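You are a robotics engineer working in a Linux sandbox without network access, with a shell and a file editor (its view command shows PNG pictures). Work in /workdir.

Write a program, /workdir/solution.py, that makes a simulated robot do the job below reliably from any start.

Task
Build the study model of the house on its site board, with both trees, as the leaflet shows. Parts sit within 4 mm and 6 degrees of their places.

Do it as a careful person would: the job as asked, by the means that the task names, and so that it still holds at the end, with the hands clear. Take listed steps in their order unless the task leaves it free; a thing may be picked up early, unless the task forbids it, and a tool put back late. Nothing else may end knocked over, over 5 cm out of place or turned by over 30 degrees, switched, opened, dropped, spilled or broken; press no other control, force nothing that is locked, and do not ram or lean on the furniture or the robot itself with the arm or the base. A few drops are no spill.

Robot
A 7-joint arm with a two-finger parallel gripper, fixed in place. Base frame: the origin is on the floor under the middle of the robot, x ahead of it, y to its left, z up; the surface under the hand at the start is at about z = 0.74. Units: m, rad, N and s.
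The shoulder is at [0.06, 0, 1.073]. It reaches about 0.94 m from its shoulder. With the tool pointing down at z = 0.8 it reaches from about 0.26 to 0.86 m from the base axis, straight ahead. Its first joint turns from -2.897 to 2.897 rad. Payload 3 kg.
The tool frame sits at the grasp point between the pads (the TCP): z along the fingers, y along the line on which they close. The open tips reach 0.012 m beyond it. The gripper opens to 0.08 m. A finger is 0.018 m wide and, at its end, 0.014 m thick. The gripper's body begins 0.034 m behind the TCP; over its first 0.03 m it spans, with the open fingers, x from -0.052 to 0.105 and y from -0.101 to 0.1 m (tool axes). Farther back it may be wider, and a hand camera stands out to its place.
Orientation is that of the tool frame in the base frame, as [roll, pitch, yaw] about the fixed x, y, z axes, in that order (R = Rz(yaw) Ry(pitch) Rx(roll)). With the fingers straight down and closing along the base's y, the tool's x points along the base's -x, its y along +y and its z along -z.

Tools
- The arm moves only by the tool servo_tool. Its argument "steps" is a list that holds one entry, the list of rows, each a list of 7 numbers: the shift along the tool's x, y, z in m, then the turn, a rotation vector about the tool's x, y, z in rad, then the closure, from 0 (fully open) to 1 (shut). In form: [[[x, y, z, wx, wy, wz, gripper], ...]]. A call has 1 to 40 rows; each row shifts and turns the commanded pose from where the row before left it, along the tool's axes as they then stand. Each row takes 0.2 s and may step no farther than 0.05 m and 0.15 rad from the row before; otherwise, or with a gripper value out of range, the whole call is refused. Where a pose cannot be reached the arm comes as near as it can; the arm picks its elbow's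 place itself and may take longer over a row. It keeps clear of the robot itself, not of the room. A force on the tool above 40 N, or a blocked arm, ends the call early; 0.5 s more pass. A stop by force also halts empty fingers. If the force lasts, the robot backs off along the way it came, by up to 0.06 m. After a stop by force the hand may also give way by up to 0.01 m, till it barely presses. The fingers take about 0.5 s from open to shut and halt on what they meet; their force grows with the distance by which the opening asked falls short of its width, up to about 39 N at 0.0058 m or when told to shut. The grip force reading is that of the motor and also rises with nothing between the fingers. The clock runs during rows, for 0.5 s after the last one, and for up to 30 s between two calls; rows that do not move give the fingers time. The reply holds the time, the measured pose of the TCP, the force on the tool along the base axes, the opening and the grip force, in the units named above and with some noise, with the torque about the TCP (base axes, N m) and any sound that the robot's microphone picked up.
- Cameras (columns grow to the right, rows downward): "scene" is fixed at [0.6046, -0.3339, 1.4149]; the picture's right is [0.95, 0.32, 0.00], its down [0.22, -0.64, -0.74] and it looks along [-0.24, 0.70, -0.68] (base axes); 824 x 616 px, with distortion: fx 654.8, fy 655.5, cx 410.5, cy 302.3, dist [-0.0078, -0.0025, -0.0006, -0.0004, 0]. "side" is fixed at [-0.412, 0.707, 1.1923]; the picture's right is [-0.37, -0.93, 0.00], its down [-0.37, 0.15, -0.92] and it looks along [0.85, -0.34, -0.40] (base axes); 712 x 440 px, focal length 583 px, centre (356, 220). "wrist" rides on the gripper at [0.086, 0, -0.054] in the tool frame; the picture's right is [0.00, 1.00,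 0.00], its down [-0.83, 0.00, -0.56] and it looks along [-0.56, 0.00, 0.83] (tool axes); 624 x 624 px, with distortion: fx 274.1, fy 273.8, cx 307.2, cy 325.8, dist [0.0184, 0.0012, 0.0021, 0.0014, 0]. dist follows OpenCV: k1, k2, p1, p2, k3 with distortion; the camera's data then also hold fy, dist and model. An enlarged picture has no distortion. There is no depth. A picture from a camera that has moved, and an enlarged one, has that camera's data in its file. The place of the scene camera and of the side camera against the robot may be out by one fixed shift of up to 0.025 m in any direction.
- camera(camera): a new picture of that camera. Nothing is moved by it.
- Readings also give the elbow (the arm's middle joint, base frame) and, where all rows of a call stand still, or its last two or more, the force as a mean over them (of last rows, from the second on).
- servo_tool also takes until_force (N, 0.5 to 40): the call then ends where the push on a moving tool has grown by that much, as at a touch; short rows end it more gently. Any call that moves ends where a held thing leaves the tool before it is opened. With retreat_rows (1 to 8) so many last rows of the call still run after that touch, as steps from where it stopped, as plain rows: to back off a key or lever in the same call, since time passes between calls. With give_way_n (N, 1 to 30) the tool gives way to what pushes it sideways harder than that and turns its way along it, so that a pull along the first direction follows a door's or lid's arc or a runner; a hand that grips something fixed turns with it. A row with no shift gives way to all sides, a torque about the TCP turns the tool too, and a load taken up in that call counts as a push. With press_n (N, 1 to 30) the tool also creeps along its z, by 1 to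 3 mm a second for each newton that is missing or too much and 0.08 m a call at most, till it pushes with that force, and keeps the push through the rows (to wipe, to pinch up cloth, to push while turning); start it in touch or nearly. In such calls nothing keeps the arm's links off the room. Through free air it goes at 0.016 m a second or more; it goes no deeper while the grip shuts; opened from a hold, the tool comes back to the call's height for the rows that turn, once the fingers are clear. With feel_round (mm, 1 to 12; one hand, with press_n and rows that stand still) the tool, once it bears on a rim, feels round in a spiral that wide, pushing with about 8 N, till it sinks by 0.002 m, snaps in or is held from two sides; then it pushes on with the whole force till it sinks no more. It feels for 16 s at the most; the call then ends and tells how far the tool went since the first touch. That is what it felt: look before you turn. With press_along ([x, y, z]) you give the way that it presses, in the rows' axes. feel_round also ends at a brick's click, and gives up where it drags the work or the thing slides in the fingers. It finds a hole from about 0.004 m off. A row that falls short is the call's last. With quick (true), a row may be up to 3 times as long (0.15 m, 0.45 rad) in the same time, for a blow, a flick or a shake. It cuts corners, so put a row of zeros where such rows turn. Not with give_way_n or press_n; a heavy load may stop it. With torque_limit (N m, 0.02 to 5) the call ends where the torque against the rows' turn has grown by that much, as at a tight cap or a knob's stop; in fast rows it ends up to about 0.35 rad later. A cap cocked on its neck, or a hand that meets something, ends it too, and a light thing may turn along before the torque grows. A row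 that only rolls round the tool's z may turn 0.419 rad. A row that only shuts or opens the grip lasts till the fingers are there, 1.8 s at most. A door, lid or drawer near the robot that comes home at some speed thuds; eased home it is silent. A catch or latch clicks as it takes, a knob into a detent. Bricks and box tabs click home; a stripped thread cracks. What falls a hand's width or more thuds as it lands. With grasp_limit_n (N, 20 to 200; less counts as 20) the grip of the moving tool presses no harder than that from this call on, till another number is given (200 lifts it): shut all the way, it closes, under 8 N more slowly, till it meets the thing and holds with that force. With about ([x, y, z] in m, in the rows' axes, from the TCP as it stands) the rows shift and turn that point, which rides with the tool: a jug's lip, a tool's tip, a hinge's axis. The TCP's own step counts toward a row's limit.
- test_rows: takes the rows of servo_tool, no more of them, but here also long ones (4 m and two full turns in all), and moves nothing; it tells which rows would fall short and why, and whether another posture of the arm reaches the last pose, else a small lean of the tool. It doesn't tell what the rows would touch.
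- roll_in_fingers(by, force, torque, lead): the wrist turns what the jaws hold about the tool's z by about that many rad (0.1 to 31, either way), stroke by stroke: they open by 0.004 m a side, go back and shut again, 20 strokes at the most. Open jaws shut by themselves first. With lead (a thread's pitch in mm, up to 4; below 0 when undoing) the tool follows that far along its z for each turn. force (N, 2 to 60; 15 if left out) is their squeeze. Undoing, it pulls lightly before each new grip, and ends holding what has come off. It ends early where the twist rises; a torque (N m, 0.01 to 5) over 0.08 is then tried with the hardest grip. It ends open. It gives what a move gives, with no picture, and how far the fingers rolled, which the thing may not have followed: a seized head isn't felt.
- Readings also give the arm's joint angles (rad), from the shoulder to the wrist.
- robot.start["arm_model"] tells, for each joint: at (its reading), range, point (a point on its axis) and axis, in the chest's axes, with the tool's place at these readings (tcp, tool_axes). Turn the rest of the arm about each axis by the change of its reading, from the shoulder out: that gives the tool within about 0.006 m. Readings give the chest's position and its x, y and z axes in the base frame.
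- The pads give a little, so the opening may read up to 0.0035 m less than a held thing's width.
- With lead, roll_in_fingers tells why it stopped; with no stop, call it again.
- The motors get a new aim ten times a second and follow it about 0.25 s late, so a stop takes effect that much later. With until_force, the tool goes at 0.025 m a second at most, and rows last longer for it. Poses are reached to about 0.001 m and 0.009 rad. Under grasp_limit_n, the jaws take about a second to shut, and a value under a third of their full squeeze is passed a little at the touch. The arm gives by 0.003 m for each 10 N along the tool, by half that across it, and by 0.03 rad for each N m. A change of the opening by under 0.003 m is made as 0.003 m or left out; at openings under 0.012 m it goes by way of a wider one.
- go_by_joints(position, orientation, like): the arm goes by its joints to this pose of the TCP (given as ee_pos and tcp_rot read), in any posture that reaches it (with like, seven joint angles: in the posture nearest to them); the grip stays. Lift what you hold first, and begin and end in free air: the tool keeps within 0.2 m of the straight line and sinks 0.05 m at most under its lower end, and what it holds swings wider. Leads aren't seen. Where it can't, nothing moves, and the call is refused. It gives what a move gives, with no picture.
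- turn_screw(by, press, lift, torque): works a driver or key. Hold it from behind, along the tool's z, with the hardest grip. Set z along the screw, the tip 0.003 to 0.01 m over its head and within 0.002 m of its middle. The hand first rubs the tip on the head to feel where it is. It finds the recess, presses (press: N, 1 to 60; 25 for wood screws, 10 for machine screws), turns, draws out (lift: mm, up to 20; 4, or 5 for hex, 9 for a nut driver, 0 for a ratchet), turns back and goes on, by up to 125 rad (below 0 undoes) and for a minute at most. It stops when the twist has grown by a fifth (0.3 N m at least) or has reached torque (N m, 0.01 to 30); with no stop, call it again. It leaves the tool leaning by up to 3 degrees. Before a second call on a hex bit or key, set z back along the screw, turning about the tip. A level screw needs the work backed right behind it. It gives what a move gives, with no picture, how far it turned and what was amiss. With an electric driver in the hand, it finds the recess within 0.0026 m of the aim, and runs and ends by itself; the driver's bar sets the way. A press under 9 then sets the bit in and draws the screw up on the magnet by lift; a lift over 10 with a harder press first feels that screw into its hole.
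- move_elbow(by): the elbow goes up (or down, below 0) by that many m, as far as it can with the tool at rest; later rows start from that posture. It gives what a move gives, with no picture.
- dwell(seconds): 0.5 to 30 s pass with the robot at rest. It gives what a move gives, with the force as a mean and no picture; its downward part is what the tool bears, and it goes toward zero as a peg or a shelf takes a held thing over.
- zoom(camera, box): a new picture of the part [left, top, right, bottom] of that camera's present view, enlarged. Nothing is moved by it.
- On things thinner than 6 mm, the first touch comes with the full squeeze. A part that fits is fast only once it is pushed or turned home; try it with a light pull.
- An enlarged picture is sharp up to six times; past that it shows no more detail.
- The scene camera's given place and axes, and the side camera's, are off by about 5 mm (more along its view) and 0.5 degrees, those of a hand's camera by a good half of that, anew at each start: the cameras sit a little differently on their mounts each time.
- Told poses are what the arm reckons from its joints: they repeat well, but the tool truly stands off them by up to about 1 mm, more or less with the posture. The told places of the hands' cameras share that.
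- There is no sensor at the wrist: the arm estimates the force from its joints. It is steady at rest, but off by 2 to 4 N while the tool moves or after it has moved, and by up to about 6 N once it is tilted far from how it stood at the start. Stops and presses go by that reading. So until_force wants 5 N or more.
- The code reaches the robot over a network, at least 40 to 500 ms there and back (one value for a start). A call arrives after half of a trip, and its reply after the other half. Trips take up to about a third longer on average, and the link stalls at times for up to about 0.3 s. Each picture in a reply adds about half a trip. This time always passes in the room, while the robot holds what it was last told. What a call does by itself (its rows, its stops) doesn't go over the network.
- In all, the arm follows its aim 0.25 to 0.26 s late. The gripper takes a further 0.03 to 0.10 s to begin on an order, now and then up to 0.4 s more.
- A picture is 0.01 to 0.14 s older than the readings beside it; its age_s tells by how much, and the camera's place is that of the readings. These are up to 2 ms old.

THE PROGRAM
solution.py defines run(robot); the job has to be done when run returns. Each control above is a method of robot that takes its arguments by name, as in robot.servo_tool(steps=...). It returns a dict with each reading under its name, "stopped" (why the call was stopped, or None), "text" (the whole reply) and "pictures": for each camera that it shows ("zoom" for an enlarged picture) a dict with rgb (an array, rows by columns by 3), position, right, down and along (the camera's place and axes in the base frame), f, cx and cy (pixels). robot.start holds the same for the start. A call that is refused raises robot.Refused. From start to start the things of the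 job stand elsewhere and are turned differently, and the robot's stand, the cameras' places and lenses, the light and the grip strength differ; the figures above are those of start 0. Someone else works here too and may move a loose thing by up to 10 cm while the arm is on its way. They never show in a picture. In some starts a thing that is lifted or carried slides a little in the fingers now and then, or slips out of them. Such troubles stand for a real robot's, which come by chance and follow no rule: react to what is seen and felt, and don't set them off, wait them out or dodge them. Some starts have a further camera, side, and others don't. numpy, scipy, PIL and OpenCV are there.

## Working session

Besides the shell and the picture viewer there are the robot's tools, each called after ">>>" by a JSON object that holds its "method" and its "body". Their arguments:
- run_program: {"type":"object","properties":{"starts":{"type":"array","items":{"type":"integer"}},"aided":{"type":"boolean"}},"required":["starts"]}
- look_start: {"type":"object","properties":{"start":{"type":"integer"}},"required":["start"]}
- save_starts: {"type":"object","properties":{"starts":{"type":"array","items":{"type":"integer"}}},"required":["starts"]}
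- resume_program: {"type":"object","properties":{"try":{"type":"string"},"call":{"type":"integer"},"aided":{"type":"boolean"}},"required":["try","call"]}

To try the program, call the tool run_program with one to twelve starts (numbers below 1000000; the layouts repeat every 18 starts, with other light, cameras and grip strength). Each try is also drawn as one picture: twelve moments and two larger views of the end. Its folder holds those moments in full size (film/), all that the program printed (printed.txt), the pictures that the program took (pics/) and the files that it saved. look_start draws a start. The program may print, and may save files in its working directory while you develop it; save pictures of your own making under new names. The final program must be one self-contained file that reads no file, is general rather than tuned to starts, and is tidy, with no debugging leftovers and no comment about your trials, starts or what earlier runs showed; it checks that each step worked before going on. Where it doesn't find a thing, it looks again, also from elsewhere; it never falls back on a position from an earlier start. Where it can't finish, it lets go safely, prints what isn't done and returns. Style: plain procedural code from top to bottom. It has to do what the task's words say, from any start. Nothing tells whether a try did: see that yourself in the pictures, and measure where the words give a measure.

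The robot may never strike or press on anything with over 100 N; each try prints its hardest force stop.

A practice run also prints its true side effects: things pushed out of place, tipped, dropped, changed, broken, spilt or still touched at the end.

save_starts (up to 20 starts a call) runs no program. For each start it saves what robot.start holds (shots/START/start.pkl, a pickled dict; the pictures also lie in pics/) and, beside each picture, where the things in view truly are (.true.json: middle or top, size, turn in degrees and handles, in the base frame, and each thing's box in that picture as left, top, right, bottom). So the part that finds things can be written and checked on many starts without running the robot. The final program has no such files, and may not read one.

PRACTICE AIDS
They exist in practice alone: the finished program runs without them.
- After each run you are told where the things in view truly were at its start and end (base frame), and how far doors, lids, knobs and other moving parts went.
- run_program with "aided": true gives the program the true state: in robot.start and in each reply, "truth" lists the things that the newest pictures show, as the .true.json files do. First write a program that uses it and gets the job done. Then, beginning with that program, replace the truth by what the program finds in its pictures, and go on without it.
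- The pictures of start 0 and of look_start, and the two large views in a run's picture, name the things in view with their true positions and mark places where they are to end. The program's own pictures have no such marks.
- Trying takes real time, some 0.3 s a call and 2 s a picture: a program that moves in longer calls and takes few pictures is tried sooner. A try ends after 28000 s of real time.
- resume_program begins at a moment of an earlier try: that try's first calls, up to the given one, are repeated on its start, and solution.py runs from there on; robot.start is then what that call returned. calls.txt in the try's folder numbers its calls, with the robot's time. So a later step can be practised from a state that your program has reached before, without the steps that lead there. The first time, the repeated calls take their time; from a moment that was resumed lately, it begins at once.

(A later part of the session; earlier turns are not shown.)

```bash
cd /workdir && cat src/a_math.py src/b_shape.py src/c_kit.py src/d_fit.py
```

```text
"""Builds the study model of the house on its site board, in the order of the leaflet."""
import functools
import itertools

import cv2
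import numpy as np
from numpy.linalg import inv, norm
from scipy.spatial.transform import Rotation

MM = 0.001
PI = np.pi
UP = np.array([0.0, 0.0, 1.0])
TABLE_HEIGHT = 0.74
WIDEST = 0.08
HAND_SIGMA = (0.4 * MM, 0.4 * MM, 0.4 * MM, 0.001, 0.001, 0.001)
ON_A_TOP = (10 * MM, 10 * MM, 0, 0, 0, 0.15)
NEAR_A_TOP = (10 * MM, 10 * MM, 1 * MM, 0.005, 0.005, 0.05)
ANYHOW = (5 * MM, 5 * MM, 5 * MM, 0.15, 0.15, 0.15)
FIRMLY_HELD = (1 * MM, 0.5 * MM, 0.5 * MM, 0.01, 0.005, 0.02)
LOOSELY_HELD = (4 * MM, 0.5 * MM, 4 * MM, 0.03, 0.15, 0.03)
SURE = 0.66
PLAY = 7 * MM
HOVER = 15 * MM
PAD_AREA = 216
POOR_HOLD = 5.0


def require(condition, trouble):
    """Breaks off the present action unless the condition holds. The job then goes on from what is known."""
    if not condition:
        raise RuntimeError(trouble)


# ---------------------------------------------------------------- poses

def pose(R=np.eye(3), p=(0, 0, 0)):
    T = np.eye(4)
    T[:3, :3] = R
    T[:3, 3] = p
    return T


def shift(x=0.0, y=0.0, z=0.0):
    return pose(p=(x, y, z))


def turn(x=0.0, y=0.0, z=0.0):
    return pose(cv2.Rodrigues(np.array([x, y, z], float))[0])


def rotvec(R):
    return Rotation.from_matrix(R[:3, :3]).as_rotvec()


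def from_six(d):
    return shift(*d[:3]) @ turn(*d[3:])


def to_six(T):
    return np.r_[T[:3, 3], rotvec(T)]


def apply(T, points):
    return np.asarray(points) @ T[:3, :3].T + T[:3, 3]


def wrap(angle):
    return (angle + PI) % (2 * PI) - PI


def yaw_of(T):
    return np.arctan2(T[1, 0], T[0, 0])


def unit(v):
    return v / np.maximum(norm(v, axis=-1, keepdims=True), 1e-12)


# ---------------------------------------------------------------- shapes

def inside(shape, points, margin=0.0):
    """Tells which points, given in the shape's own frame, lie in its material."""
    def in_box(box, grow):
        return np.all((points > box[0] - grow) & (points < box[1] + grow), axis=-1)

    def in_rod(rod, grow):
        x, y, radius, low, high = rod
        return ((np.hypot(points[..., 0] - x, points[..., 1] - y) < radius + grow)
                & (points[..., 2] > low - grow) & (points[..., 2] < high + grow))

    hit = np.zeros(points.shape[:-1], bool)
    for box in shape["boxes"]:
        hit |= in_box(box, margin)
    for rod in shape["rods"]:
        hit |= in_rod(rod, margin)
    for height, radius in shape["balls"]:
        hit |= norm(points - height * UP, axis=-1) < radius + margin
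    for box in shape["cuts"]:
        hit &= ~in_box(box, -margin)
    for hole in shape["holes"]:
        hit &= ~in_rod(hole, -margin)
    return hit


def spaced(low, high, step):
    count = max(1, int((high - low) / step + 0.37))
    return low + (np.arange(count) + 0.5) * (high - low) / count


def edge_rows(points, along, first, second, bevel, colour, rounded=False):
    """Rows of edge samples: place, direction, the normals of both faces, bevel, colour, roundness, edge number."""
    rows = np.zeros((len(points), 16))
    rows[:, 0:3], rows[:, 3:6], rows[:, 6:9], rows[:, 9:12] = points, along, first, second
    rows[:, 12:15] = bevel, list(COLOURS).index(colour), rounded
    return rows


def box_edges(shape, box, bevel, colour, step):
    """Samples those edges of a box that are outer edges of the whole shape."""
    rows = []
    axes = np.eye(3)
    quadrants = np.array([[1, 1], [1, -1], [-1, 1], [-1, -1]])
    for a, b, c in ((0, 1, 2), (1, 2, 0), (2, 0, 1)):
        for i, j in itertools.product((0, 1), repeat=2):
            run = spaced(box[0, a] + 0.8 * MM, box[1, a] - 0.8 * MM, step)
            points = np.outer(run, axes[a]) + box[i, b] * axes[b] + box[j, c] * axes[c]
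            filled = inside(shape, points[:, None] + 0.1 * MM * quadrants @ axes[[b, c]])
            keep = filled.sum(1) == 1
            side = -quadrants[filled.argmax(1)][keep]
            rows.append(edge_rows(points[keep], axes[a], side[:, :1] * axes[b], side[:, 1:] * axes[c], bevel, colour))
    return rows


def box_faces(box, step):
    """Samples the faces of a box: rows of place and normal."""
    rows = []
    for axis, side in itertools.product(range(3), (0, 1)):
        runs = [[box[side, k]] if k == axis else spaced(box[0, k], box[1, k], step) for k in range(3)]
        points = np.array(list(itertools.product(*runs)))
        rows.append(np.c_[points, np.tile(np.eye(3)[axis] * (2 * side - 1), (len(points), 1))])
    return np.vstack(rows)


def ring(count, offset=0.0):
    angles = (np.arange(count) + offset) * 2 * PI / count
    return np.c_[np.cos(angles), np.sin(angles), np.zeros(count)]


def make_shape(colours, boxes=(), cuts=(), holes=(), rods=(), balls=(), paint=(), bevel=1.0, step=2.0, symmetry=1):
    """Makes a shape from measures in mm.

    A box or cut is (x, y, length, width, bottom, top), a rod or hole (x, y, radius, bottom, top), a ball
    (height, radius) and a patch of blue paint (x, y, length, width, height). The last colour is that of
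    the last solid.
    """
    def corners(items):
        return np.array([[[x - a / 2, y - b / 2, low], [x + a / 2, y + b / 2, high]]
                         for x, y, a, b, low, high in items]).reshape(-1, 2, 3) * MM

    shape = {"boxes": corners(boxes), "cuts": corners(cuts), "holes": np.reshape(holes, (-1, 5)) * MM,
             "rods": np.reshape(rods, (-1, 5)) * MM, "balls": np.reshape(balls, (-1, 2)) * MM, "symmetry": symmetry}
    step, bevel, main = step * MM, bevel * MM, colours[0]
    edges, faces = [], []
    for number, box in enumerate(shape["boxes"]):
        colour = colours[-1] if number == len(boxes) - 1 else main
        edges += box_edges(shape, box, bevel, colour, step)
        faces.append((box_faces(box, 2 * step), colour))
    for box in shape["cuts"]:
        edges += box_edges(shape, box, 0, main, 0.6 * step)
    for x, y, radius, low, high in shape["holes"]:
        out = ring(16)
        edges.append(edge_rows(out * radius + [x, y, high], np.cross(UP, out), UP, -out, 0, main))
        if low <= 0:
            edges.append(edge_rows(out * radius + [x, y, low], np.cross(UP, out), -UP, -out, 0, main))
    for x, y, radius, low, high in shape["rods"]:
        middles = [[x, y, z] for z in spaced(low + MM, high - 2 * MM, step)]
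        edges.append(np.vstack([edge_rows(ring(32) * radius + middle, UP, ring(32, -0.5), ring(32, 0.5), 0, main, True)
                                for middle in middles]))
        faces += [(np.c_[ring(8) * radius + middle, ring(8)], main) for middle in middles]
        out = ring(16)
        z, normal = (low, -UP) if low <= 0 else (high, UP)
        edges.append(edge_rows(out * radius + [x, y, z], np.cross(UP, out), normal, out, bevel, main))
    for height, radius in shape["balls"]:
        out = np.vstack([ring(12) * np.sqrt(1 - z * z) + z * UP for z in spaced(-1, 1, 0.2)])
        faces.append((np.c_[out * radius + height * UP, out], colours[-1]))
    skin = np.vstack([np.c_[rows, np.full(len(rows), list(COLOURS).index(colour))] for rows, colour in faces])
    for x, y, a, b, z in paint:
        patch = corners([(x, y, a, b, z - 9, z)])
        rows = np.vstack(box_edges(dict(shape, boxes=patch), patch[0], 0, "blue", step))
        edges.append(rows[rows[:, 2] > (z - 0.1) * MM])
        skin[inside(dict(shape, boxes=patch), skin[:, :3], 0.1 * MM), 6] = list(COLOURS).index("blue")
    below, above = skin[:, :3] - 0.1 * MM * skin[:, 3:6], skin[:, :3] + 0.1 * MM * skin[:, 3:6]
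    shape["skin"] = skin[inside(shape, below) & ~inside(shape, above)]
    shape["edges"] = np.vstack(edges)
    shape["edges"][:, 15] = np.repeat(1 + np.arange(len(edges)), [len(rows) for rows in edges])
    points = shape["points"] = np.vstack([shape["edges"][:, :3], shape["skin"][:, :3]])
    shape["bounds"] = np.array([points.min(0), points.max(0)])
    shape["middle"] = shape["bounds"].mean(0)
    shape["centre"] = shape["skin"][:, :3].mean(0)
    shape["radius"] = norm(points - shape["middle"], axis=1).max()
    return shape



# ---------------------------------------------------------------- the kit and the leaflet's steps

# Colours as (log red/green, log blue/green, log brightness) against the board's, each with its spread.
COLOURS = {
    "board": (0.0, 0.0, -0.05, 0.04, 0.05, 0.3),
    "rack": (0.035, 0.0, -0.35, 0.04, 0.05, 0.3),
    "pine": (-0.025, 0.0, -0.08, 0.045, 0.06, 0.33),
    "beam": (0.2, -0.065, -0.6, 0.06, 0.065, 0.35),
    "red": (0.5, 0.03, -0.65, 0.11, 0.06, 0.35),
    "blue": (-0.41, 0.315, -0.18, 0.09, 0.05, 0.3),
    "white": (-0.085, 0.165, 0.03, 0.035, 0.045, 0.27),
    "grey": (-0.115, 0.215, -0.13, 0.03, 0.035, 0.22),
    "dark": (-0.155, 0.245, -0.8, 0.035, 0.035, 0.2),
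    "leaf": (-0.41, -0.26, -0.48, 0.06, 0.08, 0.33),
    "table": (-0.34, 0.1, -0.66, 0.065, 0.045, 0.35),
}
TABLE = list(COLOURS).index("table")
TO_HUES = np.array([[1, 0, 1 / 3], [-1, -1, 1 / 3], [0, 1, 1 / 3]], np.float32)
SHAPES = {
    "site board": make_shape(
        ["board"], [(0, 0, 280, 190, 0, 18)],
        cuts=[(-100, 42, 12.6, 48.6, 8, 18), (-36, 60, 80.6, 12.6, 8, 18), (42, 13.5, 48.6, 12.6, 8, 18),
              (-45, 26, 12.6, 12.6, 8, 18), (56, 56, 12.6, 12.6, 8, 18), (26, -72, 12.6, 12.6, 8, 18),
              (58, -72, 12.6, 12.6, 8, 18), (-21, -40, 66.6, 26.6, 8, 18)],
        holes=[(113, 30, 5.3, 8, 18), (-110, -60, 5.3, 8, 18)], paint=[(106.5, -45, 43, 70, 18.05)], step=3),
    "leaflet": make_shape(["white"], [(0, 148, 425, 296, 0, 3)], bevel=0.1, step=6),
    "wall rack": make_shape(
        ["rack"], [(0, 0, 170, 190, 0, 16)], step=3,
        cuts=[(0, 70, 81.6, 13.6, 6, 16)] + [(x, y, 49.6, 13.6, 6, 16) for x in (-42, 42) for y in (0, -70)]),
    "column rack": make_shape(
        ["rack"], [(0, 0, 110, 160, 0, 16)], step=3, holes=[(x, 58, 5.4, 6, 16) for x in (-33, 33)],
        cuts=[(x, y, 13.6, 13.6, 6, 16) for x in (-25, 25) for y in (-60, -5)]),
    "red wall": make_shape(["red"], [(0, 0, 48, 12, 0, 64)], bevel=0.8, symmetry=2),
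    "blue wall": make_shape(["blue"], [(0, 0, 48, 12, 0, 64)], bevel=0.8, symmetry=2),
    "window wall": make_shape(
        ["white"], [(0, 0, 80, 12, 0, 64)], cuts=[(x, 0, 20, 12.01, 28, 50) for x in (-18, 18)], bevel=0.8, symmetry=2),
    "notched wall": make_shape(
        ["white"], [(0, 0, 48, 12, 0, 52)], bevel=0.8, symmetry=2,
        cuts=[(0, 0, 16, 12.01, 17, 36)] + [(x, 0, 10.6, 12.01, 47, 52.01) for x in (-15, 15)]),
    "column": make_shape(["pine"], [(0, 0, 12, 12, 0, 64)], rods=[(0, 0, 2.9, 64, 72.6)], bevel=0.8, symmetry=4),
    "staircase": make_shape(
        ["pine"], [(-29 + 8 * k, 0, 8, 26, 0, 17 + 8.5 * k) for k in range(7)] + [(28, 0, 10, 26, 0, 76.2)], bevel=0.7),
    "long slab": make_shape(
        ["grey"], [(0, 0, 180, 56, 0, 12)], cuts=[(x, 0, 12.6, 48.6, 5, 12) for x in (-65, 45)],
        holes=[(-25, -16, 3.3, -0.01, 12), (76, 14, 3.3, -0.01, 12)], bevel=0.75),
    "terrace slab": make_shape(
        ["grey"], [(0, 0, 56, 98, 0, 12)], holes=[(x, -36, 3.3, -0.01, 12) for x in (-16, 16)], bevel=0.75),
    "beam": make_shape(
        ["beam"], [(0, 0, 144, 10, 0, 16)], cuts=[(x, 0, 12.6, 10.01, -0.01, 4) for x in (-55, 55)],
        bevel=0.7, symmetry=2),
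    "roof": make_shape(
        ["dark", "blue"], [(0, 0, 96.2, 18.8, 0, 11), (0, 0, 156, 56, 11, 20), (0, 0, 50, 22, 20, 33.5)], symmetry=2),
    "tree": make_shape(["pine", "leaf"], rods=[(0, 0, 5, 0, 50)], balls=[(58.3, 18)], bevel=0.8, symmetry=24),
}
FURNISHINGS = ("leaflet", "wall rack", "column rack")
LEAFLET_LEAN = np.radians(60.6)

# The places that the racks offer: the rack, what it holds, x and y in mm.
RACK_SLOTS = ([("wall rack", "wall", x, y) for x, y in ((0, 70), (-42, 0), (42, 0), (-42, -70), (42, -70))]
              + [("column rack", "column", x, y) for x in (-25, 25) for y in (-60, -5)])
RACK_FLOOR = 6 * MM

# The leaflet: each part, its foot on the board (mm), its turn (degrees) and the earlier steps that it fits into.
STEPS = [
    ("blue wall", 42, 13.5, 8, 0, ()),
    ("red wall", -100, 42, 8, 90, ()),
    ("window wall", -36, 60, 8, 0, ()),
    ("column", -45, 26, 8, 0, ()),
    ("column", 56, 56, 8, 0, ()),
    ("column", 26, -72, 8, 0, ()),
    ("column", 58, -72, 8, 0, ()),
    ("staircase", -21, -40, 8, 0, ()),
    ("long slab", -20, 42, 72, 0, (3, 4)),
    ("terrace slab", 42, -36, 72, 0, (5, 6)),
    ("notched wall", -85, 42, 77, 90, (8,)),
    ("notched wall", 25, 42, 77, 90, (8,)),
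    ("beam", -30, 27, 120, 0, (10, 11)),
    ("beam", -30, 57, 120, 0, (10, 11)),
    ("roof", -30, 42, 125, 0, (12, 13)),
    ("tree", 113, 30, 8, 0, ()),
    ("tree", -110, -60, 8, 0, ()),
]
PARTS = [step[0] for step in STEPS]

# ---------------------------------------------------------------- fitting shapes to pictures
#
# A link is a pose with an uncertainty. The pose of a thing or a camera is the product of a chain of links.
# A thing is {"kind", "chain"}; a view is a picture with the chain of its camera.

def link(T, sigma=(0, 0, 0, 0, 0, 0)):
    return {"T": T.copy(), "prior": T.copy(), "sigma": np.array(sigma, float)}


def where(item):
    T = np.eye(4)
    for one in item["chain"]:
        T = T @ one["T"]
    return T


def project(view, points):
    local = apply(inv(where(view)), points)
    depth = np.maximum(local[..., 2], 1e-4)
    return local[..., :2] / depth[..., None] * view["f"] + view["centre"], depth


def in_picture(view, pixels, border=2):
    height, width = view["size"]
    return np.all((pixels > border) & (pixels < [width - 1 - border, height - 1 - border]), axis=-1)


def sample(image, pixels):
    pixels = np.clip(pixels, -9999, 9999).astype(np.float32)
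    return cv2.remap(image, pixels[..., 0], pixels[..., 1], cv2.INTER_LINEAR, borderMode=cv2.BORDER_REPLICATE)


def ray_spans(boxes, start, rays):
    """Where each ray enters and leaves each box, as fractions of its length."""
    rays = np.where(np.abs(rays) < 1e-9, 1e-9, rays)
    a = (boxes[:, 0] - start) / rays[:, None]
    b = (boxes[:, 1] - start) / rays[:, None]
    return np.minimum(a, b).max(2), np.maximum(a, b).min(2)


def hidden(eye, points, solids):
    """Tells which points are hidden from the eye by the solids, a list of (shape, pose, margin)."""
    covered = np.zeros(len(points), bool)
    for shape, T, margin in solids:
        start = apply(inv(T), eye)
        rays = (points - eye) @ T[:3, :3]
        length = norm(rays, axis=1)
        part = np.clip(rays @ (shape["middle"] - start) / length ** 2, 0, 1)
        near = norm(start + part[:, None] * rays - shape["middle"], axis=1) < shape["radius"] + abs(margin)
        if not near.any():
            continue
        rays, length = rays[near], length[near]
        boxes = list(shape["boxes"])
        for x, y, radius, low, high in shape["rods"]:
            half = radius * (0.9 if margin > 0 else 0.68)
            boxes.append(np.array([[x - half, y - half, low], [x + half, y + half, high]]))
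        enter, leave = ray_spans(np.array(boxes) + [[-margin], [margin]], start, rays)
        leave = np.minimum(leave, 1 - (0.3 * MM + 2 * max(margin, 0)) / length[:, None])
        hit = (enter < leave) & (enter > 0)
        if len(shape["cuts"]) and margin <= 0:
            cut_enter, cut_leave = ray_spans(shape["cuts"] + [[margin], [-margin]], start, rays)
            hit &= ~((cut_enter[:, None] <= enter[..., None]) & (cut_leave[:, None] >= leave[..., None])).any(2)
        hit = hit.any(1)
        for height, radius in shape["balls"]:
            part = np.clip(rays @ (height * UP - start) / length ** 2, 0, 1)
            hit |= norm(start + part[:, None] * rays - height * UP, axis=1) < radius + margin
        covered[near] |= hit
    return covered


def solids_for(view, thing, others):
    """All that may hide a part of the thing in this view: itself, the other things and the robot."""
    solids = [(SHAPES[thing["kind"]], where(thing), -0.1 * MM)]
    solids += [(SHAPES[other["kind"]], where(other), 0.4 * MM) for other in others if other is not thing]
    return solids + view["robot"]


def outline(view, thing, others):
    """The samples of a thing's edges that the view shows, with their pixels and outward normals there."""
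    shape, T, camera = SHAPES[thing["kind"]], where(thing), where(view)
    eye = apply(inv(T), camera[:3, 3])
    rows = shape["edges"]
    for height, radius in shape["balls"]:
        towards = eye - height * UP
        sine = radius / norm(towards)
        side = unit(np.cross(towards, [0.6, 0.8, 0.01]))
        axes = np.array([side, np.cross(unit(towards), side), unit(towards)])
        out = (ring(48) * np.sqrt(1 - sine ** 2) + sine * UP) @ axes
        rim = edge_rows(out * radius + height * UP, np.cross(axes[2], out), axes[2], out - axes[2], 0, "leaf", True)
        rows = np.vstack([rows, rim])
    sight = unit(eye - rows[:, :3])
    first, second = (sight * rows[:, 6:9]).sum(1), (sight * rows[:, 9:12]).sum(1)
    crease = (first > 0) & (second > 0)
    keep = ((first > 0) | (second > 0)) & ~(crease & (rows[:, 14] > 0))
    share = np.where(crease, 0.5, (first > 0) == (first + second > 0))[:, None]
    local = rows[:, :3] - rows[:, 12:13] * (share * rows[:, 6:9] + (1 - share) * rows[:, 9:12])
    points = apply(T, local)
    pixels, depth = project(view, points)
    keep &= in_picture(view, pixels, 3)
    keep[keep] = ~hidden(camera[:3, 3], apply(T, rows[keep, :3]), solids_for(view, thing, others))
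    rows, points, pixels, scale = rows[keep], points[keep], pixels[keep], view["f"] / depth[keep]
    along = project(view, points + 0.1 * MM * rows[:, 3:6] @ T[:3, :3].T)[0] - pixels
    outward = project(view, points + 0.1 * MM * (rows[:, 6:9] + rows[:, 9:12]) @ T[:3, :3].T)[0] - pixels
    normal = unit(along)[:, ::-1] * [1, -1]
    normal *= np.where((normal * outward).sum(1) < 0, -1, 1)[:, None]
    return {"local": local[keep], "pixels": pixels, "normal": normal, "along": along * 10, "scale": scale,
            "crease": crease[keep], "vague": crease[keep] * rows[:, 12], "colour": rows[:, 13].astype(int),
            "edge": np.unique(rows[:, 15], return_inverse=True)[1]}


def find_edges(view, line, reach):
    """Looks across each edge sample for steps in colour. Adds the best few offsets and their strengths."""
    span = np.maximum(reach * line["scale"], 2.5)
    stride = max(0.5, span.max() / 40)
    count = int(span.max() / stride) + 5
    offsets = np.arange(-count, count + 1) * stride
    across = line["pixels"][:, None] + offsets[:, None] * line["normal"][:, None]
    profile = sum(sample(view["image"], across + k * line["along"][:, None]) for k in np.linspace(-0.8, 0.8, 7)) / 7
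    profile = cv2.GaussianBlur(profile, (7, 1), 1.2)
    slope = norm(profile[:, 2:] - profile[:, :-2], axis=2) * max(1.0, 1.3 / stride)
    before, middle, after = slope[:, :-2], slope[:, 1:-1], slope[:, 2:]
    places = offsets[2:-2] + 0.5 * stride * (after - before) / np.maximum(2 * middle - before - after, 1e-6)
    strength = np.where((middle > before) & (middle >= after) & (np.abs(places) < span[:, None]), middle, 0)
    strength = np.maximum(strength - 0.004, 0)
    quality = strength / (strength + 0.015) * np.sqrt(strength / (strength.max(1, keepdims=True) + 1e-9))
    best = np.arange(len(places))[:, None], np.argsort(-quality, axis=1)[:, :4]
    inner = profile[best[0], np.maximum(best[1] + 2 - max(2, int(2 / stride)), 0)]
    own = np.maximum(likeness(view, inner, line["colour"][:, None]), line["crease"][:, None])
    line.update(offsets=places[best], strength=strength[best], quality=quality[best] * (0.25 + 0.75 * own))
    return line


def edge_equations(view, thing, line, free, width):
    """The weighted linear equations that pull the thing's outline onto the edges found in one view.

    Light and blur shift an edge as a whole, so its samples share one error besides their own.
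    """
    camera = where(view)
    points = apply(where(thing), line["local"])
    pixels, depth = project(view, points)
    misses = line["offsets"] - ((pixels - line["pixels"]) * line["normal"]).sum(1)[:, None]
    tolerance = np.hypot(0.5, (width + line["vague"]) * line["scale"])[:, None]
    weights = line["quality"] / (1 + (misses / tolerance) ** 2) ** 2
    chosen = (np.arange(len(points)), weights.argmax(1))
    sigma = np.hypot(0.8, (0.15 * MM + width + 0.5 * line["vague"]) * line["scale"])
    weight = np.sqrt(weights[chosen] * np.minimum(norm(line["along"], axis=1) / (MM * line["scale"]), 1)) / sigma
    pull = np.c_[line["normal"] * view["f"], -((pixels - view["centre"]) * line["normal"]).sum(1)]
    pull = pull / depth[:, None] @ camera[:3, :3].T
    jacobian = np.zeros((len(points), 6 * len(free)))
    for sign, chain in ((1, thing["chain"]), (-1, view["chain"])):
        frame = np.eye(4)
        for one in chain:
            frame = frame @ one["T"]
            for number in (k for k, other in enumerate(free) if other is one):
                moment = np.cross(points - frame[:3, 3], pull)
                jacobian[:, 6 * number:6 * number + 6] += sign * np.c_[pull @ frame[:3, :3], moment @ frame[:3, :3]]
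    rows = np.c_[jacobian, misses[chosen]] * weight[:, None]
    members = (line["edge"] == np.arange(line["edge"].max() + 1)[:, None]) * weight
    total = (members @ weight)[line["edge"]] + 1e-12
    shared = np.hypot(0.2, (0.1 * MM + 0.3 * line["vague"]) * line["scale"])
    rows -= ((1 - 1 / np.sqrt(1 + shared ** 2 * total)) * weight / total)[:, None] * (members @ rows)[line["edge"]]
    return rows[:, :-1], rows[:, -1]


def fit(views, things, free, others, reaches):
    """Moves the free links until the things' outlines lie on the views' edges. Returns their covariance."""
    stiffness = np.concatenate([1 / np.maximum(one["sigma"], 1e-7) ** 2 for one in free])
    for reach in reaches:
        lines = [(view, thing, outline(view, thing, others)) for view in views for thing in things]
        lines = [(view, thing, find_edges(view, line, reach * MM)) for view, thing, line in lines if len(line["local"])]
        for width in (0.6, 0.4, 0.25, 0.15, 0.15):
            matrix = np.diag(stiffness)
            vector = stiffness * np.concatenate([to_six(inv(one["T"]) @ one["prior"]) for one in free])
            for view, thing, line in lines:
                jacobian, misses = edge_equations(view, thing, line, free, width * reach * MM)
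                matrix += jacobian.T @ jacobian
                vector += jacobian.T @ misses
            for one, step in zip(free, np.linalg.solve(matrix, vector).reshape(-1, 6)):
                one["T"] = one["T"] @ from_six(step)
    return inv(matrix)
```

```bash
cd /workdir && cat src/e_arm.py src/f_see.py
```

```text
# ---------------------------------------------------------------- moving the arm

def solid(boxes):
    """A bare shape, good for hiding things and for keeping clear of them."""
    boxes = np.reshape(boxes, (-1, 2, 3))
    low, high = boxes[:, 0].min(0), boxes[:, 1].max(0)
    corners = np.array([corner for box in boxes for corner in itertools.product(*box.T)])
    return {"boxes": boxes, "cuts": (), "rods": (), "balls": (), "corners": corners,
            "bounds": np.array([low, high]), "middle": (low + high) / 2, "radius": norm(high - low) / 2}


@functools.lru_cache(maxsize=None)
def hand_shape(opening):
    """The gripper's body, the box and the camera on it, the wrist and both fingers, in the tool frame."""
    half = opening / 2 / MM
    boxes = [(-18, -104, -41, 18, 104, -34), (-34, -104, -112, 34, 104, -40), (-54, -25, -103, -30, 25, -48),
             (30, -22, -132, 113, 22, -35), (-60, -102, -330, 60, 60, -110)]
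    for width, thickness, low, high in ((9, 14, -8, 12), (10, 18, -15, -8), (11, 22, -22, -15), (11, 28, -34, -22)):
        boxes += [(-width, half, low, width, half + thickness, high), (-width, -half - thickness, low, width, -half, high)]
    return solid(np.array(boxes) * MM)


def robot_solids(job):
    """The hand and the arm as they stand, as far as they may hide things."""
    joints = [job["shoulder"] - 0.35 * UP, job["shoulder"], np.array(job["reading"]["elbow"]),
              apply(job["hand"], -0.21 * UP)]
    solids = [(hand_shape(round(job["reading"]["opening"], 3)), job["hand"], 1 * MM)]
    for start, end in zip(joints, joints[1:]):
        along = unit(end - start)
        side = unit(np.cross(along, [0.01, 0.02, 1.0]))
        limb = solid([-0.085, -0.085, -0.05, 0.085, 0.085, norm(end - start)])
        solids.append((limb, pose(np.c_[side, np.cross(along, side), along], start), 1 * MM))
    return solids


def let_go(job):
    """Ends the record that a part is held. It counts as not found, last seen where the hand had it."""
    part, job["held"] = job["held"], None
    part["found"] = False
    set_pose(part, where(part))


def take_reading(job, reply, free_air=True):
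    """Takes in a reply. Rows count from the commanded pose, which is never told: a filter keeps track of it."""
    hand = pose(Rotation.from_euler("xyz", reply["tcp_rot"]).as_matrix(), reply["ee_pos"])
    job.update(reading=reply, hand=hand, hand_link=link(hand, HAND_SIGMA))
    scatter = np.diag([0.4 * MM] * 3 + [0.003] * 3) ** 2
    miss = np.r_[hand[:3, 3] - job["aim"][:3, 3], rotvec(hand @ inv(job["aim"]))]
    if reply["stopped"] or (free_air and (norm(miss[:3]) > 4 * MM or norm(miss[3:]) > 0.03)):
        job.update(aim=hand, aim_doubt=4 * scatter)
    elif free_air:
        gain = job["aim_doubt"] @ inv(job["aim_doubt"] + scatter)
        step = gain @ miss
        job["aim"] = pose(turn(*step[3:])[:3, :3] @ job["aim"][:3, :3], job["aim"][:3, 3] + step[:3])
        job["aim_doubt"] = job["aim_doubt"] - gain @ job["aim_doubt"] + 0.002 * scatter
    if reply["stopped"]: note(job, "STOP", reply["stopped"], reply["ee_pos"], reply["contact_force"], reply["opening"])  #dbg
    part = job["held"]
    if part:
        part["chain"][0] = job["hand_link"]
        if abs(reply["opening"] - part["width"] + 1 * MM) > 4.5 * MM:
            let_go(job)
        require(part["found"], f"the {part['kind']} slipped out of the fingers")
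    require(not reply["stopped"], f"the arm was stopped ({reply['stopped']})")


def rows_through(job, poses, stride=None):
    """The rows that lead through the poses; with a stride, they are cut short enough to be run."""
    rows, last = [], job["aim"]
    for T in poses:
        step = to_six(inv(last) @ T)
        count = 1 + int(max(norm(step[:3]) / stride, norm(step[3:]) / 0.145)) if stride else 1
        between = [from_six(step * k / count) for k in range(count + 1)]
        rows += [to_six(inv(a) @ b).tolist() + [job["closure"]] for a, b in zip(between, between[1:])]
        last = T
    return rows


def move(job, poses, stride=0.048, free_air=True, **options):
    """Moves the tool through the poses."""
    rows = rows_through(job, poses, stride)
    lever = np.eye(6)
    lever[:3, 3:] = np.cross(poses[-1][:3, 3] - job["aim"][:3, 3], np.eye(3))
    for first in range(0, len(rows), 40):
        reply = job["robot"].servo_tool(steps=[rows[first:first + 40]], **options)
        if reply["stopped"]:
            break
    job.update(aim=poses[-1], aim_doubt=lever @ job["aim_doubt"] @ lever.T)
    take_reading(job, reply, free_air)
    require(not free_air or norm(job["hand"][:3, 3] - poses[-1][:3, 3]) < 5 * MM, "the arm fell short")


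def set_fingers(job, *openings):
    """Takes the fingers through the openings."""
    rows = [[0.0] * 6 + [float(np.clip(1 - opening / WIDEST, 0, 1))] for opening in openings]
    job["closure"] = rows[-1][6]
    take_reading(job, job["robot"].servo_tool(steps=[rows]), free_air=False)


def in_reach(job, poses):
    try:
        reply = job["robot"].test_rows(steps=[rows_through(job, poses)])
    except job["robot"].Refused:
        note(job, "test refused")  #dbg
        return False
    if reply.get("would fall short"): note(job, "short:", len(poses), reply["would fall short"][:200])  #dbg
    return not reply.get("would fall short")


def to_polar(job, T):
    """A tool pose as bearing and distance from the shoulder, height, the wrist's roll and the tool's lean."""
    offset = T[..., :2, 3] - job["shoulder"][:2]
    bearing = np.arctan2(offset[..., 1], offset[..., 0])
    heading = np.arctan2(-T[..., 1, 0] - T[..., 0, 1], T[..., 1, 1] - T[..., 0, 0])
    roll = wrap(bearing - heading - job["rolls"].mean()) + job["rolls"].mean()
    lean = np.arccos(np.clip(-T[..., 2, 2], -1, 1)) / np.maximum(np.hypot(T[..., 2, 0], T[..., 2, 1]), 1e-6)
    return np.stack([bearing, norm(offset, axis=-1), T[..., 2, 3], roll, -lean * T[..., 2, 1], lean * T[..., 2, 0]], -1)


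def from_polar(job, bearing, distance, height, roll, lean_x=0.0, lean_y=0.0):
    return (shift(*job["shoulder"][:2]) @ turn(z=bearing) @ shift(distance, 0, height)
            @ turn(z=-roll) @ turn(y=PI) @ turn(lean_x, lean_y))


def obstacles(job, without=()):
    """Points on all that the hand must not meet."""
    clouds = [apply(where(thing), SHAPES[thing["kind"]]["points"]) for thing in job["things"]
              if thing["chain"] and not any(thing is other for other in without)]
    clouds += [camera["T"][:3, 3] + 0.05 * ring(8) + z * UP for camera in job["fixed"].values() for z in (-0.04, 0.04)]
    return np.vstack(clouds)


def gap(points, shape, T, most=0.03):
    """The room between the points and a bare shape, up to the given most."""
    local = apply(inv(T), points)
    for axis in (2, 0, 1):
        local = local[np.abs(local[:, axis] - shape["middle"][axis]) < np.ptp(shape["bounds"][:, axis]) / 2 + most]
    for low, high in shape["boxes"]:
        beyond = np.maximum(np.maximum(low - local, local - high), 0)
        most = min(most, np.sqrt(np.einsum("ij,ij->i", beyond, beyond).min(initial=1)))
    return most


def route(job, start, goal, points=None, bodies=()):
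    """The way up, round the shoulder at the lowest clear height, and down. Bodies are (shape, pose in the hand)."""
    a, b = to_polar(job, start), to_polar(job, goal)
    length = norm(start[:2, 3] - goal[:2, 3])
    share = np.linspace(0, 1, 4 + 3 * int(max(length / 0.09, norm(a[3:] - b[3:]) / 0.56)))
    way = a + share[:, None] * (b - a)
    pull = np.clip(np.minimum(share, 1 - share) * length / 0.2, 0, 1)
    way[:, 1] += pull * (np.clip(way[:, 1], 0.36, 0.6) - way[:, 1])
    way[:, 2] = max(a[2], b[2])
    for place in way:
        while place[2] < job["table"] + 0.4 and any(
                gap(points, shape, from_polar(job, *place) @ T, 0.02) < 0.019 for shape, T in bodies):
            way[:, 2] += 0.01
    across = [from_polar(job, *place) for place in way[::3]]
    return across[:1] + across + across[-1:] + [goal]


def moving_bodies(job):
    bodies = [(hand_shape(WIDEST), np.eye(4))]
    if job["held"]:
        bodies.append((solid(SHAPES[job["held"]["kind"]]["bounds"]), inv(job["hand"]) @ where(job["held"])))
    return bodies + [(hand_shape(0.03), np.eye(4)), (hand_shape(0.0), np.eye(4))]


def travel(job, goal):
    """Takes the hand to a pose in free air. Tells whether the arm can go that way."""
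    way = route(job, job["aim"], goal, obstacles(job, [job["held"]]), moving_bodies(job))
    if not in_reach(job, way):
        return False
    move(job, way)
    return True


def raised(job, tool):
    """The tool pose straight above this one in which the hand and what it holds clear the loose parts."""
    lowest = min(apply(tool @ T, shape["corners"])[:, 2].min() for shape, T in moving_bodies(job))
    return shift(z=max(job["table"] + 0.1 - lowest, 0.04)) @ tool


def rise(job):
    """Takes the hand straight up, clear of what stands near it."""
    goal = raised(job, shift(z=job["table"] - job["aim"][2, 3]) @ job["aim"])
    goal[2, 3] = max(goal[2, 3], job["aim"][2, 3])
    points = obstacles(job, [job["held"]])
    while goal[2, 3] < job["table"] + 0.25 and any(
            gap(points, shape, goal @ T) < 0.02 for shape, T in moving_bodies(job)):
        goal[2, 3] += 0.01
    if goal[2, 3] > job["aim"][2, 3] + 2 * MM:
        move(job, [goal], 0.02)


def stand_back(job):
    """Takes the empty hand high over the near side of the table, with the elbow straight above the arm."""
    bearing = to_polar(job, where(job["board"]))[0]
    home = from_polar(job, bearing, 0.42, job["table"] + 0.3, -0.6)
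    travel(job, home)
    angles = list(job["reading"]["joint angles"])
    angles[0], angles[2], angles[4], angles[6] = bearing, 0.0, 0.0, -0.6
    orientation = Rotation.from_matrix(home[:3, :3]).as_euler("xyz")
    reply = job["robot"].go_by_joints(position=home[:3, 3].tolist(), orientation=orientation.tolist(), like=angles)
    note(job, "HOME", np.array(job["reading"]["joint angles"]), np.array(reply["joint angles"]))  #dbg
    job.update(aim=home, aim_doubt=np.eye(6))
    take_reading(job, reply)


def wound_up(job):
    """Tells whether the elbow has drifted to one side."""
    sideways = wrap(to_polar(job, job["hand"])[0] - to_polar(job, where(job["board"]))[0])
    return abs(job["reading"]["joint angles"][2]) > 0.55 + 0.5 * abs(sideways)


# ---------------------------------------------------------------- taking pictures

def told_camera(picture):
    axes = np.c_[picture["right"], picture["down"], picture["along"]]
    return pose(Rotation.from_matrix(axes).as_matrix(), picture["position"])


def bare_view(job, name, picture):
    chain = [job["hand_link"], job["mount"]] if name == "wrist" else [job["fixed"][name]]
    return {"name": name, "chain": chain, "f": picture["f"], "centre": np.array([picture["cx"], picture["cy"]]) - 0.5,
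            "size": picture["rgb"].shape[:2], "robot": robot_solids(job)}


def look(job, name, points=None):
    """A list with a new view of that camera, enlarged round the points; it is empty if they are out of sight."""
    whole = bare_view(job, name, job["robot"].start["pictures"][name])
    size = np.array(whole["size"][::-1])
    box = np.r_[0, 0, size]
    if points is not None:
        pixels = project(whole, points)[0]
        pixels = pixels[in_picture(whole, pixels)]
        if not len(pixels):
            return []
        extent = size * np.clip(((np.ptp(pixels, axis=0) + 24) / size).max(), 1 / 6, 1)
        corner = np.clip((pixels.min(0) + pixels.max(0) - extent) / 2, 0, size - extent)
        box = np.r_[corner, corner + extent]
    reply = job["robot"].zoom(camera=name, box=[int(edge) for edge in box])
    picture = reply["pictures"]["zoom"]
    if name == "wrist":
        told = told_camera(picture) @ inv(job["told_mount"])
        told[:3, 3] = (told[:3, 3] + job["hand"][:3, 3]) / 2
        job["hand"] = told
        job["hand_link"].update(link(told, HAND_SIGMA))
    view = bare_view(job, name, picture)
    if name != "wrist":
        view["chain"].append(link(np.eye(4), (0.3 * MM, 0.3 * MM, 0, 0.0005, 0.0005, 0.0005)))
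    view["image"] = picture["rgb"].astype(np.float32) / 255
    if points is None:
        job["casts"][name] = colour_cast(view["image"])
    view["cast"] = job["casts"][name]
    job["count"] = view["number"] = job.get("count", 0) + 1; job["truth"] = reply.get("truth")  #dbg
    return [view]


def view_links(views):
    """For each view, the link that takes up the error in its camera's place."""
    return [view["chain"][view["name"] != "wrist"] for view in views]


def around(thing, margin):
    """The corners of the thing's bounds, grown by the margin."""
    return apply(where(thing), solid(SHAPES[thing["kind"]]["bounds"] + [[-margin], [margin]])["corners"])


# ---------------------------------------------------------------- finding things

def hues(rgb):
    return np.log(rgb + np.float32(0.03)) @ TO_HUES


def colour_cast(image):
    """The colour that the board would have in this picture, judged by the green table."""
    colours = hues(image[::4, ::4]).reshape(-1, 3)
    green = colours[(colours[:, 0] < -0.09) & (colours[:, 1] < -0.04)]
    return np.median(green, axis=0) - COLOURS["table"][:3] if len(green) > 500 else np.array([0.13, -0.24, -0.45])


def likeness(view, rgb, colour):
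    """How well colours in a view match a colour of the kit, from 0 to 1. Burnt-out channels may be any brighter."""
    model = np.array(list(COLOURS.values()), np.float32)[colour]
    wanted = model[..., :3] + np.float32(view["cast"])
    miss = np.log(rgb + np.float32(0.03)) - wanted @ inv(TO_HUES)
    burnt = rgb > 0.92
    shade = np.maximum(np.maximum(miss[..., :1], miss[..., 1:2]), miss[..., 2:])
    shade = np.where(burnt[..., :1] & burnt[..., 1:2] & burnt[..., 2:], np.maximum(shade, 0), shade)
    miss = np.where(burnt, shade, miss) @ TO_HUES / model[..., 3:]
    return 1 / (1 + (np.einsum("...i,...i", miss, miss) / 6) ** 3)


def known(job):
    return [thing for thing in job["things"] if thing["found"]]


def colour_match(views, thing, others):
    """How well the colours on the thing's visible faces match the kit's, from 0 to 1."""
    skin, T, matches = SHAPES[thing["kind"]]["skin"], where(thing), [0.7]
    points = apply(T, skin[:, :3])
    for view in views:
        eye, pixels = where(view)[:3, 3], project(view, points)[0]
        keep = ((unit(eye - points) * (skin[:, 3:6] @ T[:3, :3].T)).sum(1) > 0.25) & in_picture(view, pixels)
        keep[keep] = ~hidden(eye, points[keep], solids_for(view, thing, others))
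        matches += list(likeness(view, sample(view["image"], pixels[None])[0][keep], skin[keep, 6].astype(int)))
    return min(1.0, np.mean(matches) / 0.7)


def agreement(views, thing, others):
    """How well the views' edges bear out the thing's pose, from 0 to 1, and what share of its edges they show."""
    edges = [np.array([[0, 0.3]])]
    for view in views:
        line = outline(view, thing, others)
        if len(line["local"]):
            find_edges(view, line, 1.5 * MM)
            tolerance = np.hypot(1.0, 0.5 * MM * line["scale"])[:, None]
            needed = np.maximum(0.03, line["strength"].max(1, keepdims=True) / 2.5)
            hits = (np.minimum(line["strength"] / needed, 1) ** 2 / (1 + (line["offsets"] / tolerance) ** 4)).max(1)
            burnt = sample(view["image"], line["pixels"][None])[0].min(1) > 0.92
            weights = np.maximum(np.bincount(line["edge"])[line["edge"]], 4) ** -0.5
            edges.append(np.c_[hits, weights][(line["vague"] == 0) & ~(burnt & (hits < 0.8))])
    hits, weights = np.vstack(edges).T
    return float(np.average(hits, weights=weights)), max(map(len, edges)) / len(SHAPES[thing["kind"]]["edges"])


def silhouette(view, shape, T):
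    """A mask of the pixels that a shape covers."""
    mask = np.zeros(view["size"], np.uint8)
    lumps = [solid(box)["corners"] for box in shape["boxes"]] or [shape["points"]]
    for lump in lumps:
        pixels, depth = project(view, apply(T, lump))
        if depth.min() > 1 * MM:
            cv2.fillConvexPoly(mask, cv2.convexHull(np.clip(pixels, -9999, 9999).round().astype(np.int32)), 1)
    return cv2.dilate(mask, np.ones((3, 3), np.uint8))


def strange_edges(job, view):
    """For each pixel, how near it is to sharp edges that belong to no known thing, from 0 to 1."""
    def slope(blur):
        smooth = cv2.GaussianBlur(view["image"], (0, 0), blur)
        return np.hypot(*(norm(cv2.Sobel(smooth, -1, k, 1 - k), axis=2) for k in (0, 1)))

    camera = where(view)
    millimetre = MM * view["f"] * abs(camera[2, 2]) / (camera[2, 3] - job["table"])
    fine, coarse = (slope(factor * max(0.7, 0.6 * millimetre)) for factor in (1, 2.5))
    edges = np.clip((fine - 1.2 * coarse) / (2 * np.quantile(fine, 0.3) + 0.004) - 0.8, 0, 1)
    for thing in known(job):
        line = outline(view, thing, known(job))
        for pixel, scale in zip(line["pixels"].round().astype(int).tolist(), line["scale"]):
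            cv2.circle(edges, pixel, round(1.5 + 2 * MM * scale), 0, -1)
    return np.minimum(6 * cv2.GaussianBlur(edges, (0, 0), 4 * millimetre), 1)


def backdrop(job, view):
    """For each pixel: how far the known things account for it, and the height below which they may hide a thing."""
    accounted, heights = np.zeros((2, *view["size"]), np.float32)
    for thing in known(job):
        shape = SHAPES[thing["kind"]]
        mask = silhouette(view, shape, where(thing)) > 0
        match = np.max([likeness(view, view["image"][mask], int(colour)) for colour in set(shape["skin"][:, 6])], axis=0)
        accounted[mask] = np.maximum(accounted[mask], match)
        heights[mask] = np.maximum(heights[mask], (match > 0.5) * around(thing, 0)[:, 2].max())
    if "covered" not in view:
        rows, columns = np.mgrid[2:view["size"][0]:4, 2:view["size"][1]:4]
        rays = np.c_[(np.c_[columns.ravel(), rows.ravel()] - view["centre"]) / view["f"], np.ones(rows.size)]
        robot = hidden(where(view)[:3, 3], apply(where(view), 2 * rays), view["robot"]).reshape(rows.shape)
        view["covered"] = cv2.resize(robot.astype(np.float32), view["size"][::-1]) > 0.3
        view["strange"] = strange_edges(job, view)
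        view["table"] = likeness(view, view["image"], TABLE)
    return accounted * (1 - view["strange"]), heights + np.float32(9) * view["covered"]


def probes(shape, step):
    """Points just inside and just outside of a shape, with their colours and their weights in a search."""
    edges = shape["edges"][shape["edges"][:, 12] > 0]
    round_skin = shape["skin"][np.abs(shape["skin"][:, 3:6]).max(1) < 0.99]
    outer = np.vstack([np.c_[edges[:, :3] + step * (edges[:, 6:9] + edges[:, 9:12]), edges[:, 13]],
                       np.c_[round_skin[:, :3] + 1.4 * step * round_skin[:, 3:6], round_skin[:, 6]]])
    outer = outer[~inside(shape, outer[:, :3], step / 2)]
    inner = np.c_[shape["skin"][:, :3] - 1.5 * MM * shape["skin"][:, 3:6], shape["skin"][:, 6]]
    shares = {colour: np.sqrt(np.mean(inner[:, 3] == colour)) for colour in np.unique(inner[:, 3])}
    rows = []
    for colour, share in shares.items():
        for points, sign in ((inner, 1), (outer, -1)):
            chosen = np.random.default_rng(0).permutation(points[points[:, 3] == colour])[:int(110 * share) + 4]
            rows += [np.r_[row, sign * share / sum(shares.values()) / len(chosen)] for row in chosen]
    return np.array(rows)


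def evidence(view, accounted, heights, colour):
    """For each pixel: how much it speaks for the colour, how much it has to say, and above which height."""
    own = likeness(view, view["image"], colour) * (1 - accounted)
    weight = np.minimum(own + view["table"] + 0.25 + 0.5 * accounted, 1)
    return np.dstack([cv2.blur(np.dstack([weight * own, weight]), (3, 3)), heights])


def top_grid(job, cell):
    """The corner of a grid over the table, and a mask of its cells that lie on the top."""
    corner = job["top"].min(0) - 0.1
    mask = np.zeros(((job["top"].max(0) + 0.1 - corner) / cell).astype(int), np.uint8)
    return corner, cv2.fillConvexPoly(mask, ((job["top"] - corner) / cell)[:, ::-1].astype(np.int32), 1)


def level_map(views, evidences, corner, cell, size, height):
    """How far the views agree on a colour in each cell of a level grid."""
    plane = np.array([[0, cell, corner[0]], [cell, 0, corner[1]], [0, 0, height], [0, 0, 1]])
    total = np.zeros((*size, 2), np.float32)
    for view, image in zip(views, evidences):
        lens = np.array([[view["f"], 0, view["centre"][0]], [0, view["f"], view["centre"][1]], [0, 0, 1]])
        votes = cv2.warpPerspective(image, lens @ inv(where(view))[:3] @ plane, size[::-1],
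                                    flags=cv2.WARP_INVERSE_MAP | cv2.INTER_LINEAR)
        total += votes[..., :2] * (votes[..., 2:] < height)
    return ((total[..., 0] + 0.1) / (total[..., 1] + 0.3)) ** 2


def find_top(job, views):
    """Learns the outline of the table's top."""
    cell = 5 * MM
    corner, mask = top_grid(job, cell)
    evidences = [evidence(view, *backdrop(job, view), TABLE) for view in views]
    green = level_map(views, evidences, corner, cell, mask.shape, job["table"]) > 0.5
    green = cv2.morphologyEx(green.astype(np.uint8), cv2.MORPH_OPEN, np.ones((7, 7), np.uint8))
    if green.sum() * cell ** 2 > 0.2:
        job["top"] = cv2.convexHull(np.argwhere(green).astype(np.int32))[:, 0] * cell + corner


def search(job, kind, views, stances, count):
    """The likeliest poses of a thing, by where the views agree on its colours.

    A stance is a pose over the table and the angle by which that may be turned about the vertical.
    """
    shape = SHAPES[kind]
    cell = float(np.clip(np.median(np.ptp(shape["bounds"], axis=0)) / 22, 3.5 * MM, 10 * MM))
    corner, top = top_grid(job, cell)
    rows = probes(shape, 1.3 * cell)
    colours = rows[:, 3].astype(int)
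    evidences = {colour: [evidence(view, *backdrop(job, view), colour) for view in views] for colour in set(colours)}

    @functools.lru_cache(maxsize=None)
    def layer(colour, level):
        return level_map(views, evidences[colour], corner, cell, top.shape, job["table"] + level * cell)

    results = []
    for rest, sweep in stances:
        centre = apply(rest, shape["centre"])
        rest = shift(-centre[0], -centre[1]) @ rest
        points = apply(rest, rows[:, :3]) / cell
        stack = [layer(colour, round(level)).ravel() for colour, level in zip(colours, points[:, 2])]
        presence = np.max([layer(colour, round(centre[2] / cell)) for colour in evidences], axis=0)
        seeds = np.flatnonzero(cv2.dilate(presence, np.ones((7, 7), np.uint8)) * top > 0.3)
        places = np.c_[np.unravel_index(seeds, top.shape)] * cell + corner
        for yaw in spaced(0, sweep, 1.3 / norm(points[:, :2], axis=1).max()) if len(seeds) else ():
            offsets = apply(turn(z=yaw), points)[:, :2].round().astype(int) @ [top.shape[1], 1]
            score = sum(weight * one.take(seeds + offset, mode="clip")
                        for one, offset, weight in zip(stack, offsets, rows[:, 4].tolist()))
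            for _ in range(3):
                best = score.argmax()
                results.append((score[best], shift(*places[best], job["table"]) @ turn(z=yaw) @ rest))
                score[np.abs(places - places[best]).max(1) < 0.03] = -1
    return best_few(kind, results, count, 4 * cell)


def search_freely(job, kind, views, middle, radius):
    """The likeliest poses of a thing that may lie any way round near a place: a swarm of guesses climbs the evidence."""
    shape, cell, random = SHAPES[kind], 3 * MM, np.random.default_rng(0)
    corner, size = np.r_[middle[:2] - radius, job["table"] - 2 * cell], (int(2 * radius / cell),) * 2
    rows = probes(shape, 1.5 * cell)
    colours, layers = np.unique(rows[:, 3].astype(int), return_inverse=True)
    grid = []
    for colour in colours:
        evidences = [evidence(view, *backdrop(job, view), colour) for view in views]
        grid.append(np.dstack([level_map(views, evidences, corner, cell, size, corner[2] + k * cell) * (k > 1)
                               for k in range(60)]))
    grid = np.array(grid)
    chances = grid.max(0).astype(float).ravel() ** 4
    places = np.c_[np.unravel_index(random.choice(len(chances), 1500, p=chances / chances.sum()), grid.shape[1:])] * 1.0
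    turns, scores = Rotation.random(1500, 0).as_matrix(), np.full(1500, -1.0)
    for spread in np.geomspace(0.5, 0.03, 90):
        new_turns = Rotation.from_rotvec(random.normal(0, spread, (1500, 3))).as_matrix() @ turns
        new_places = places + random.normal(0, 0.5 * spread * shape["radius"] / cell, (1500, 3))
        cells = (new_turns @ (rows[:, :3] - shape["centre"]).T / cell + new_places[..., None]).round().astype(int)
        new_scores = grid.take(np.ravel_multi_index((layers, *cells.transpose(1, 0, 2)), grid.shape, "clip")) @ rows[:, 4]
        better = new_scores > scores
        turns[better], places[better], scores[better] = new_turns[better], new_places[better], new_scores[better]
    poses = [pose(R, corner + place * cell) @ shift(*-shape["centre"]) for R, place in zip(turns, places)]
    return best_few(kind, zip(scores, poses), 8, 3 * cell)


def best_few(kind, results, count, distance):
    """Of pairs of a score and a pose, the best poses that lie well apart."""
    chosen = []
    for score, T in sorted(results, key=lambda result: -result[0]):
        if score > 0.08 and len(chosen) < count and all(apart(kind, T, other) > distance for other in chosen):
            chosen.append(T)
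            SCORES.append(round(float(score), 2))  #dbg
    return chosen


def twins(kind, T):
    """The poses in which a thing looks just as it does in this one."""
    count = SHAPES[kind]["symmetry"]
    return [T @ turn(z=2 * PI * k / count) for k in range(count)]


def apart(kind, T, other):
    """How far a thing's corners lie from each other in two poses, at the most."""
    corners = solid(SHAPES[kind]["bounds"])["corners"]
    return min(norm(apply(twin, corners) - apply(other, corners), axis=1).max() for twin in twins(kind, T))
```

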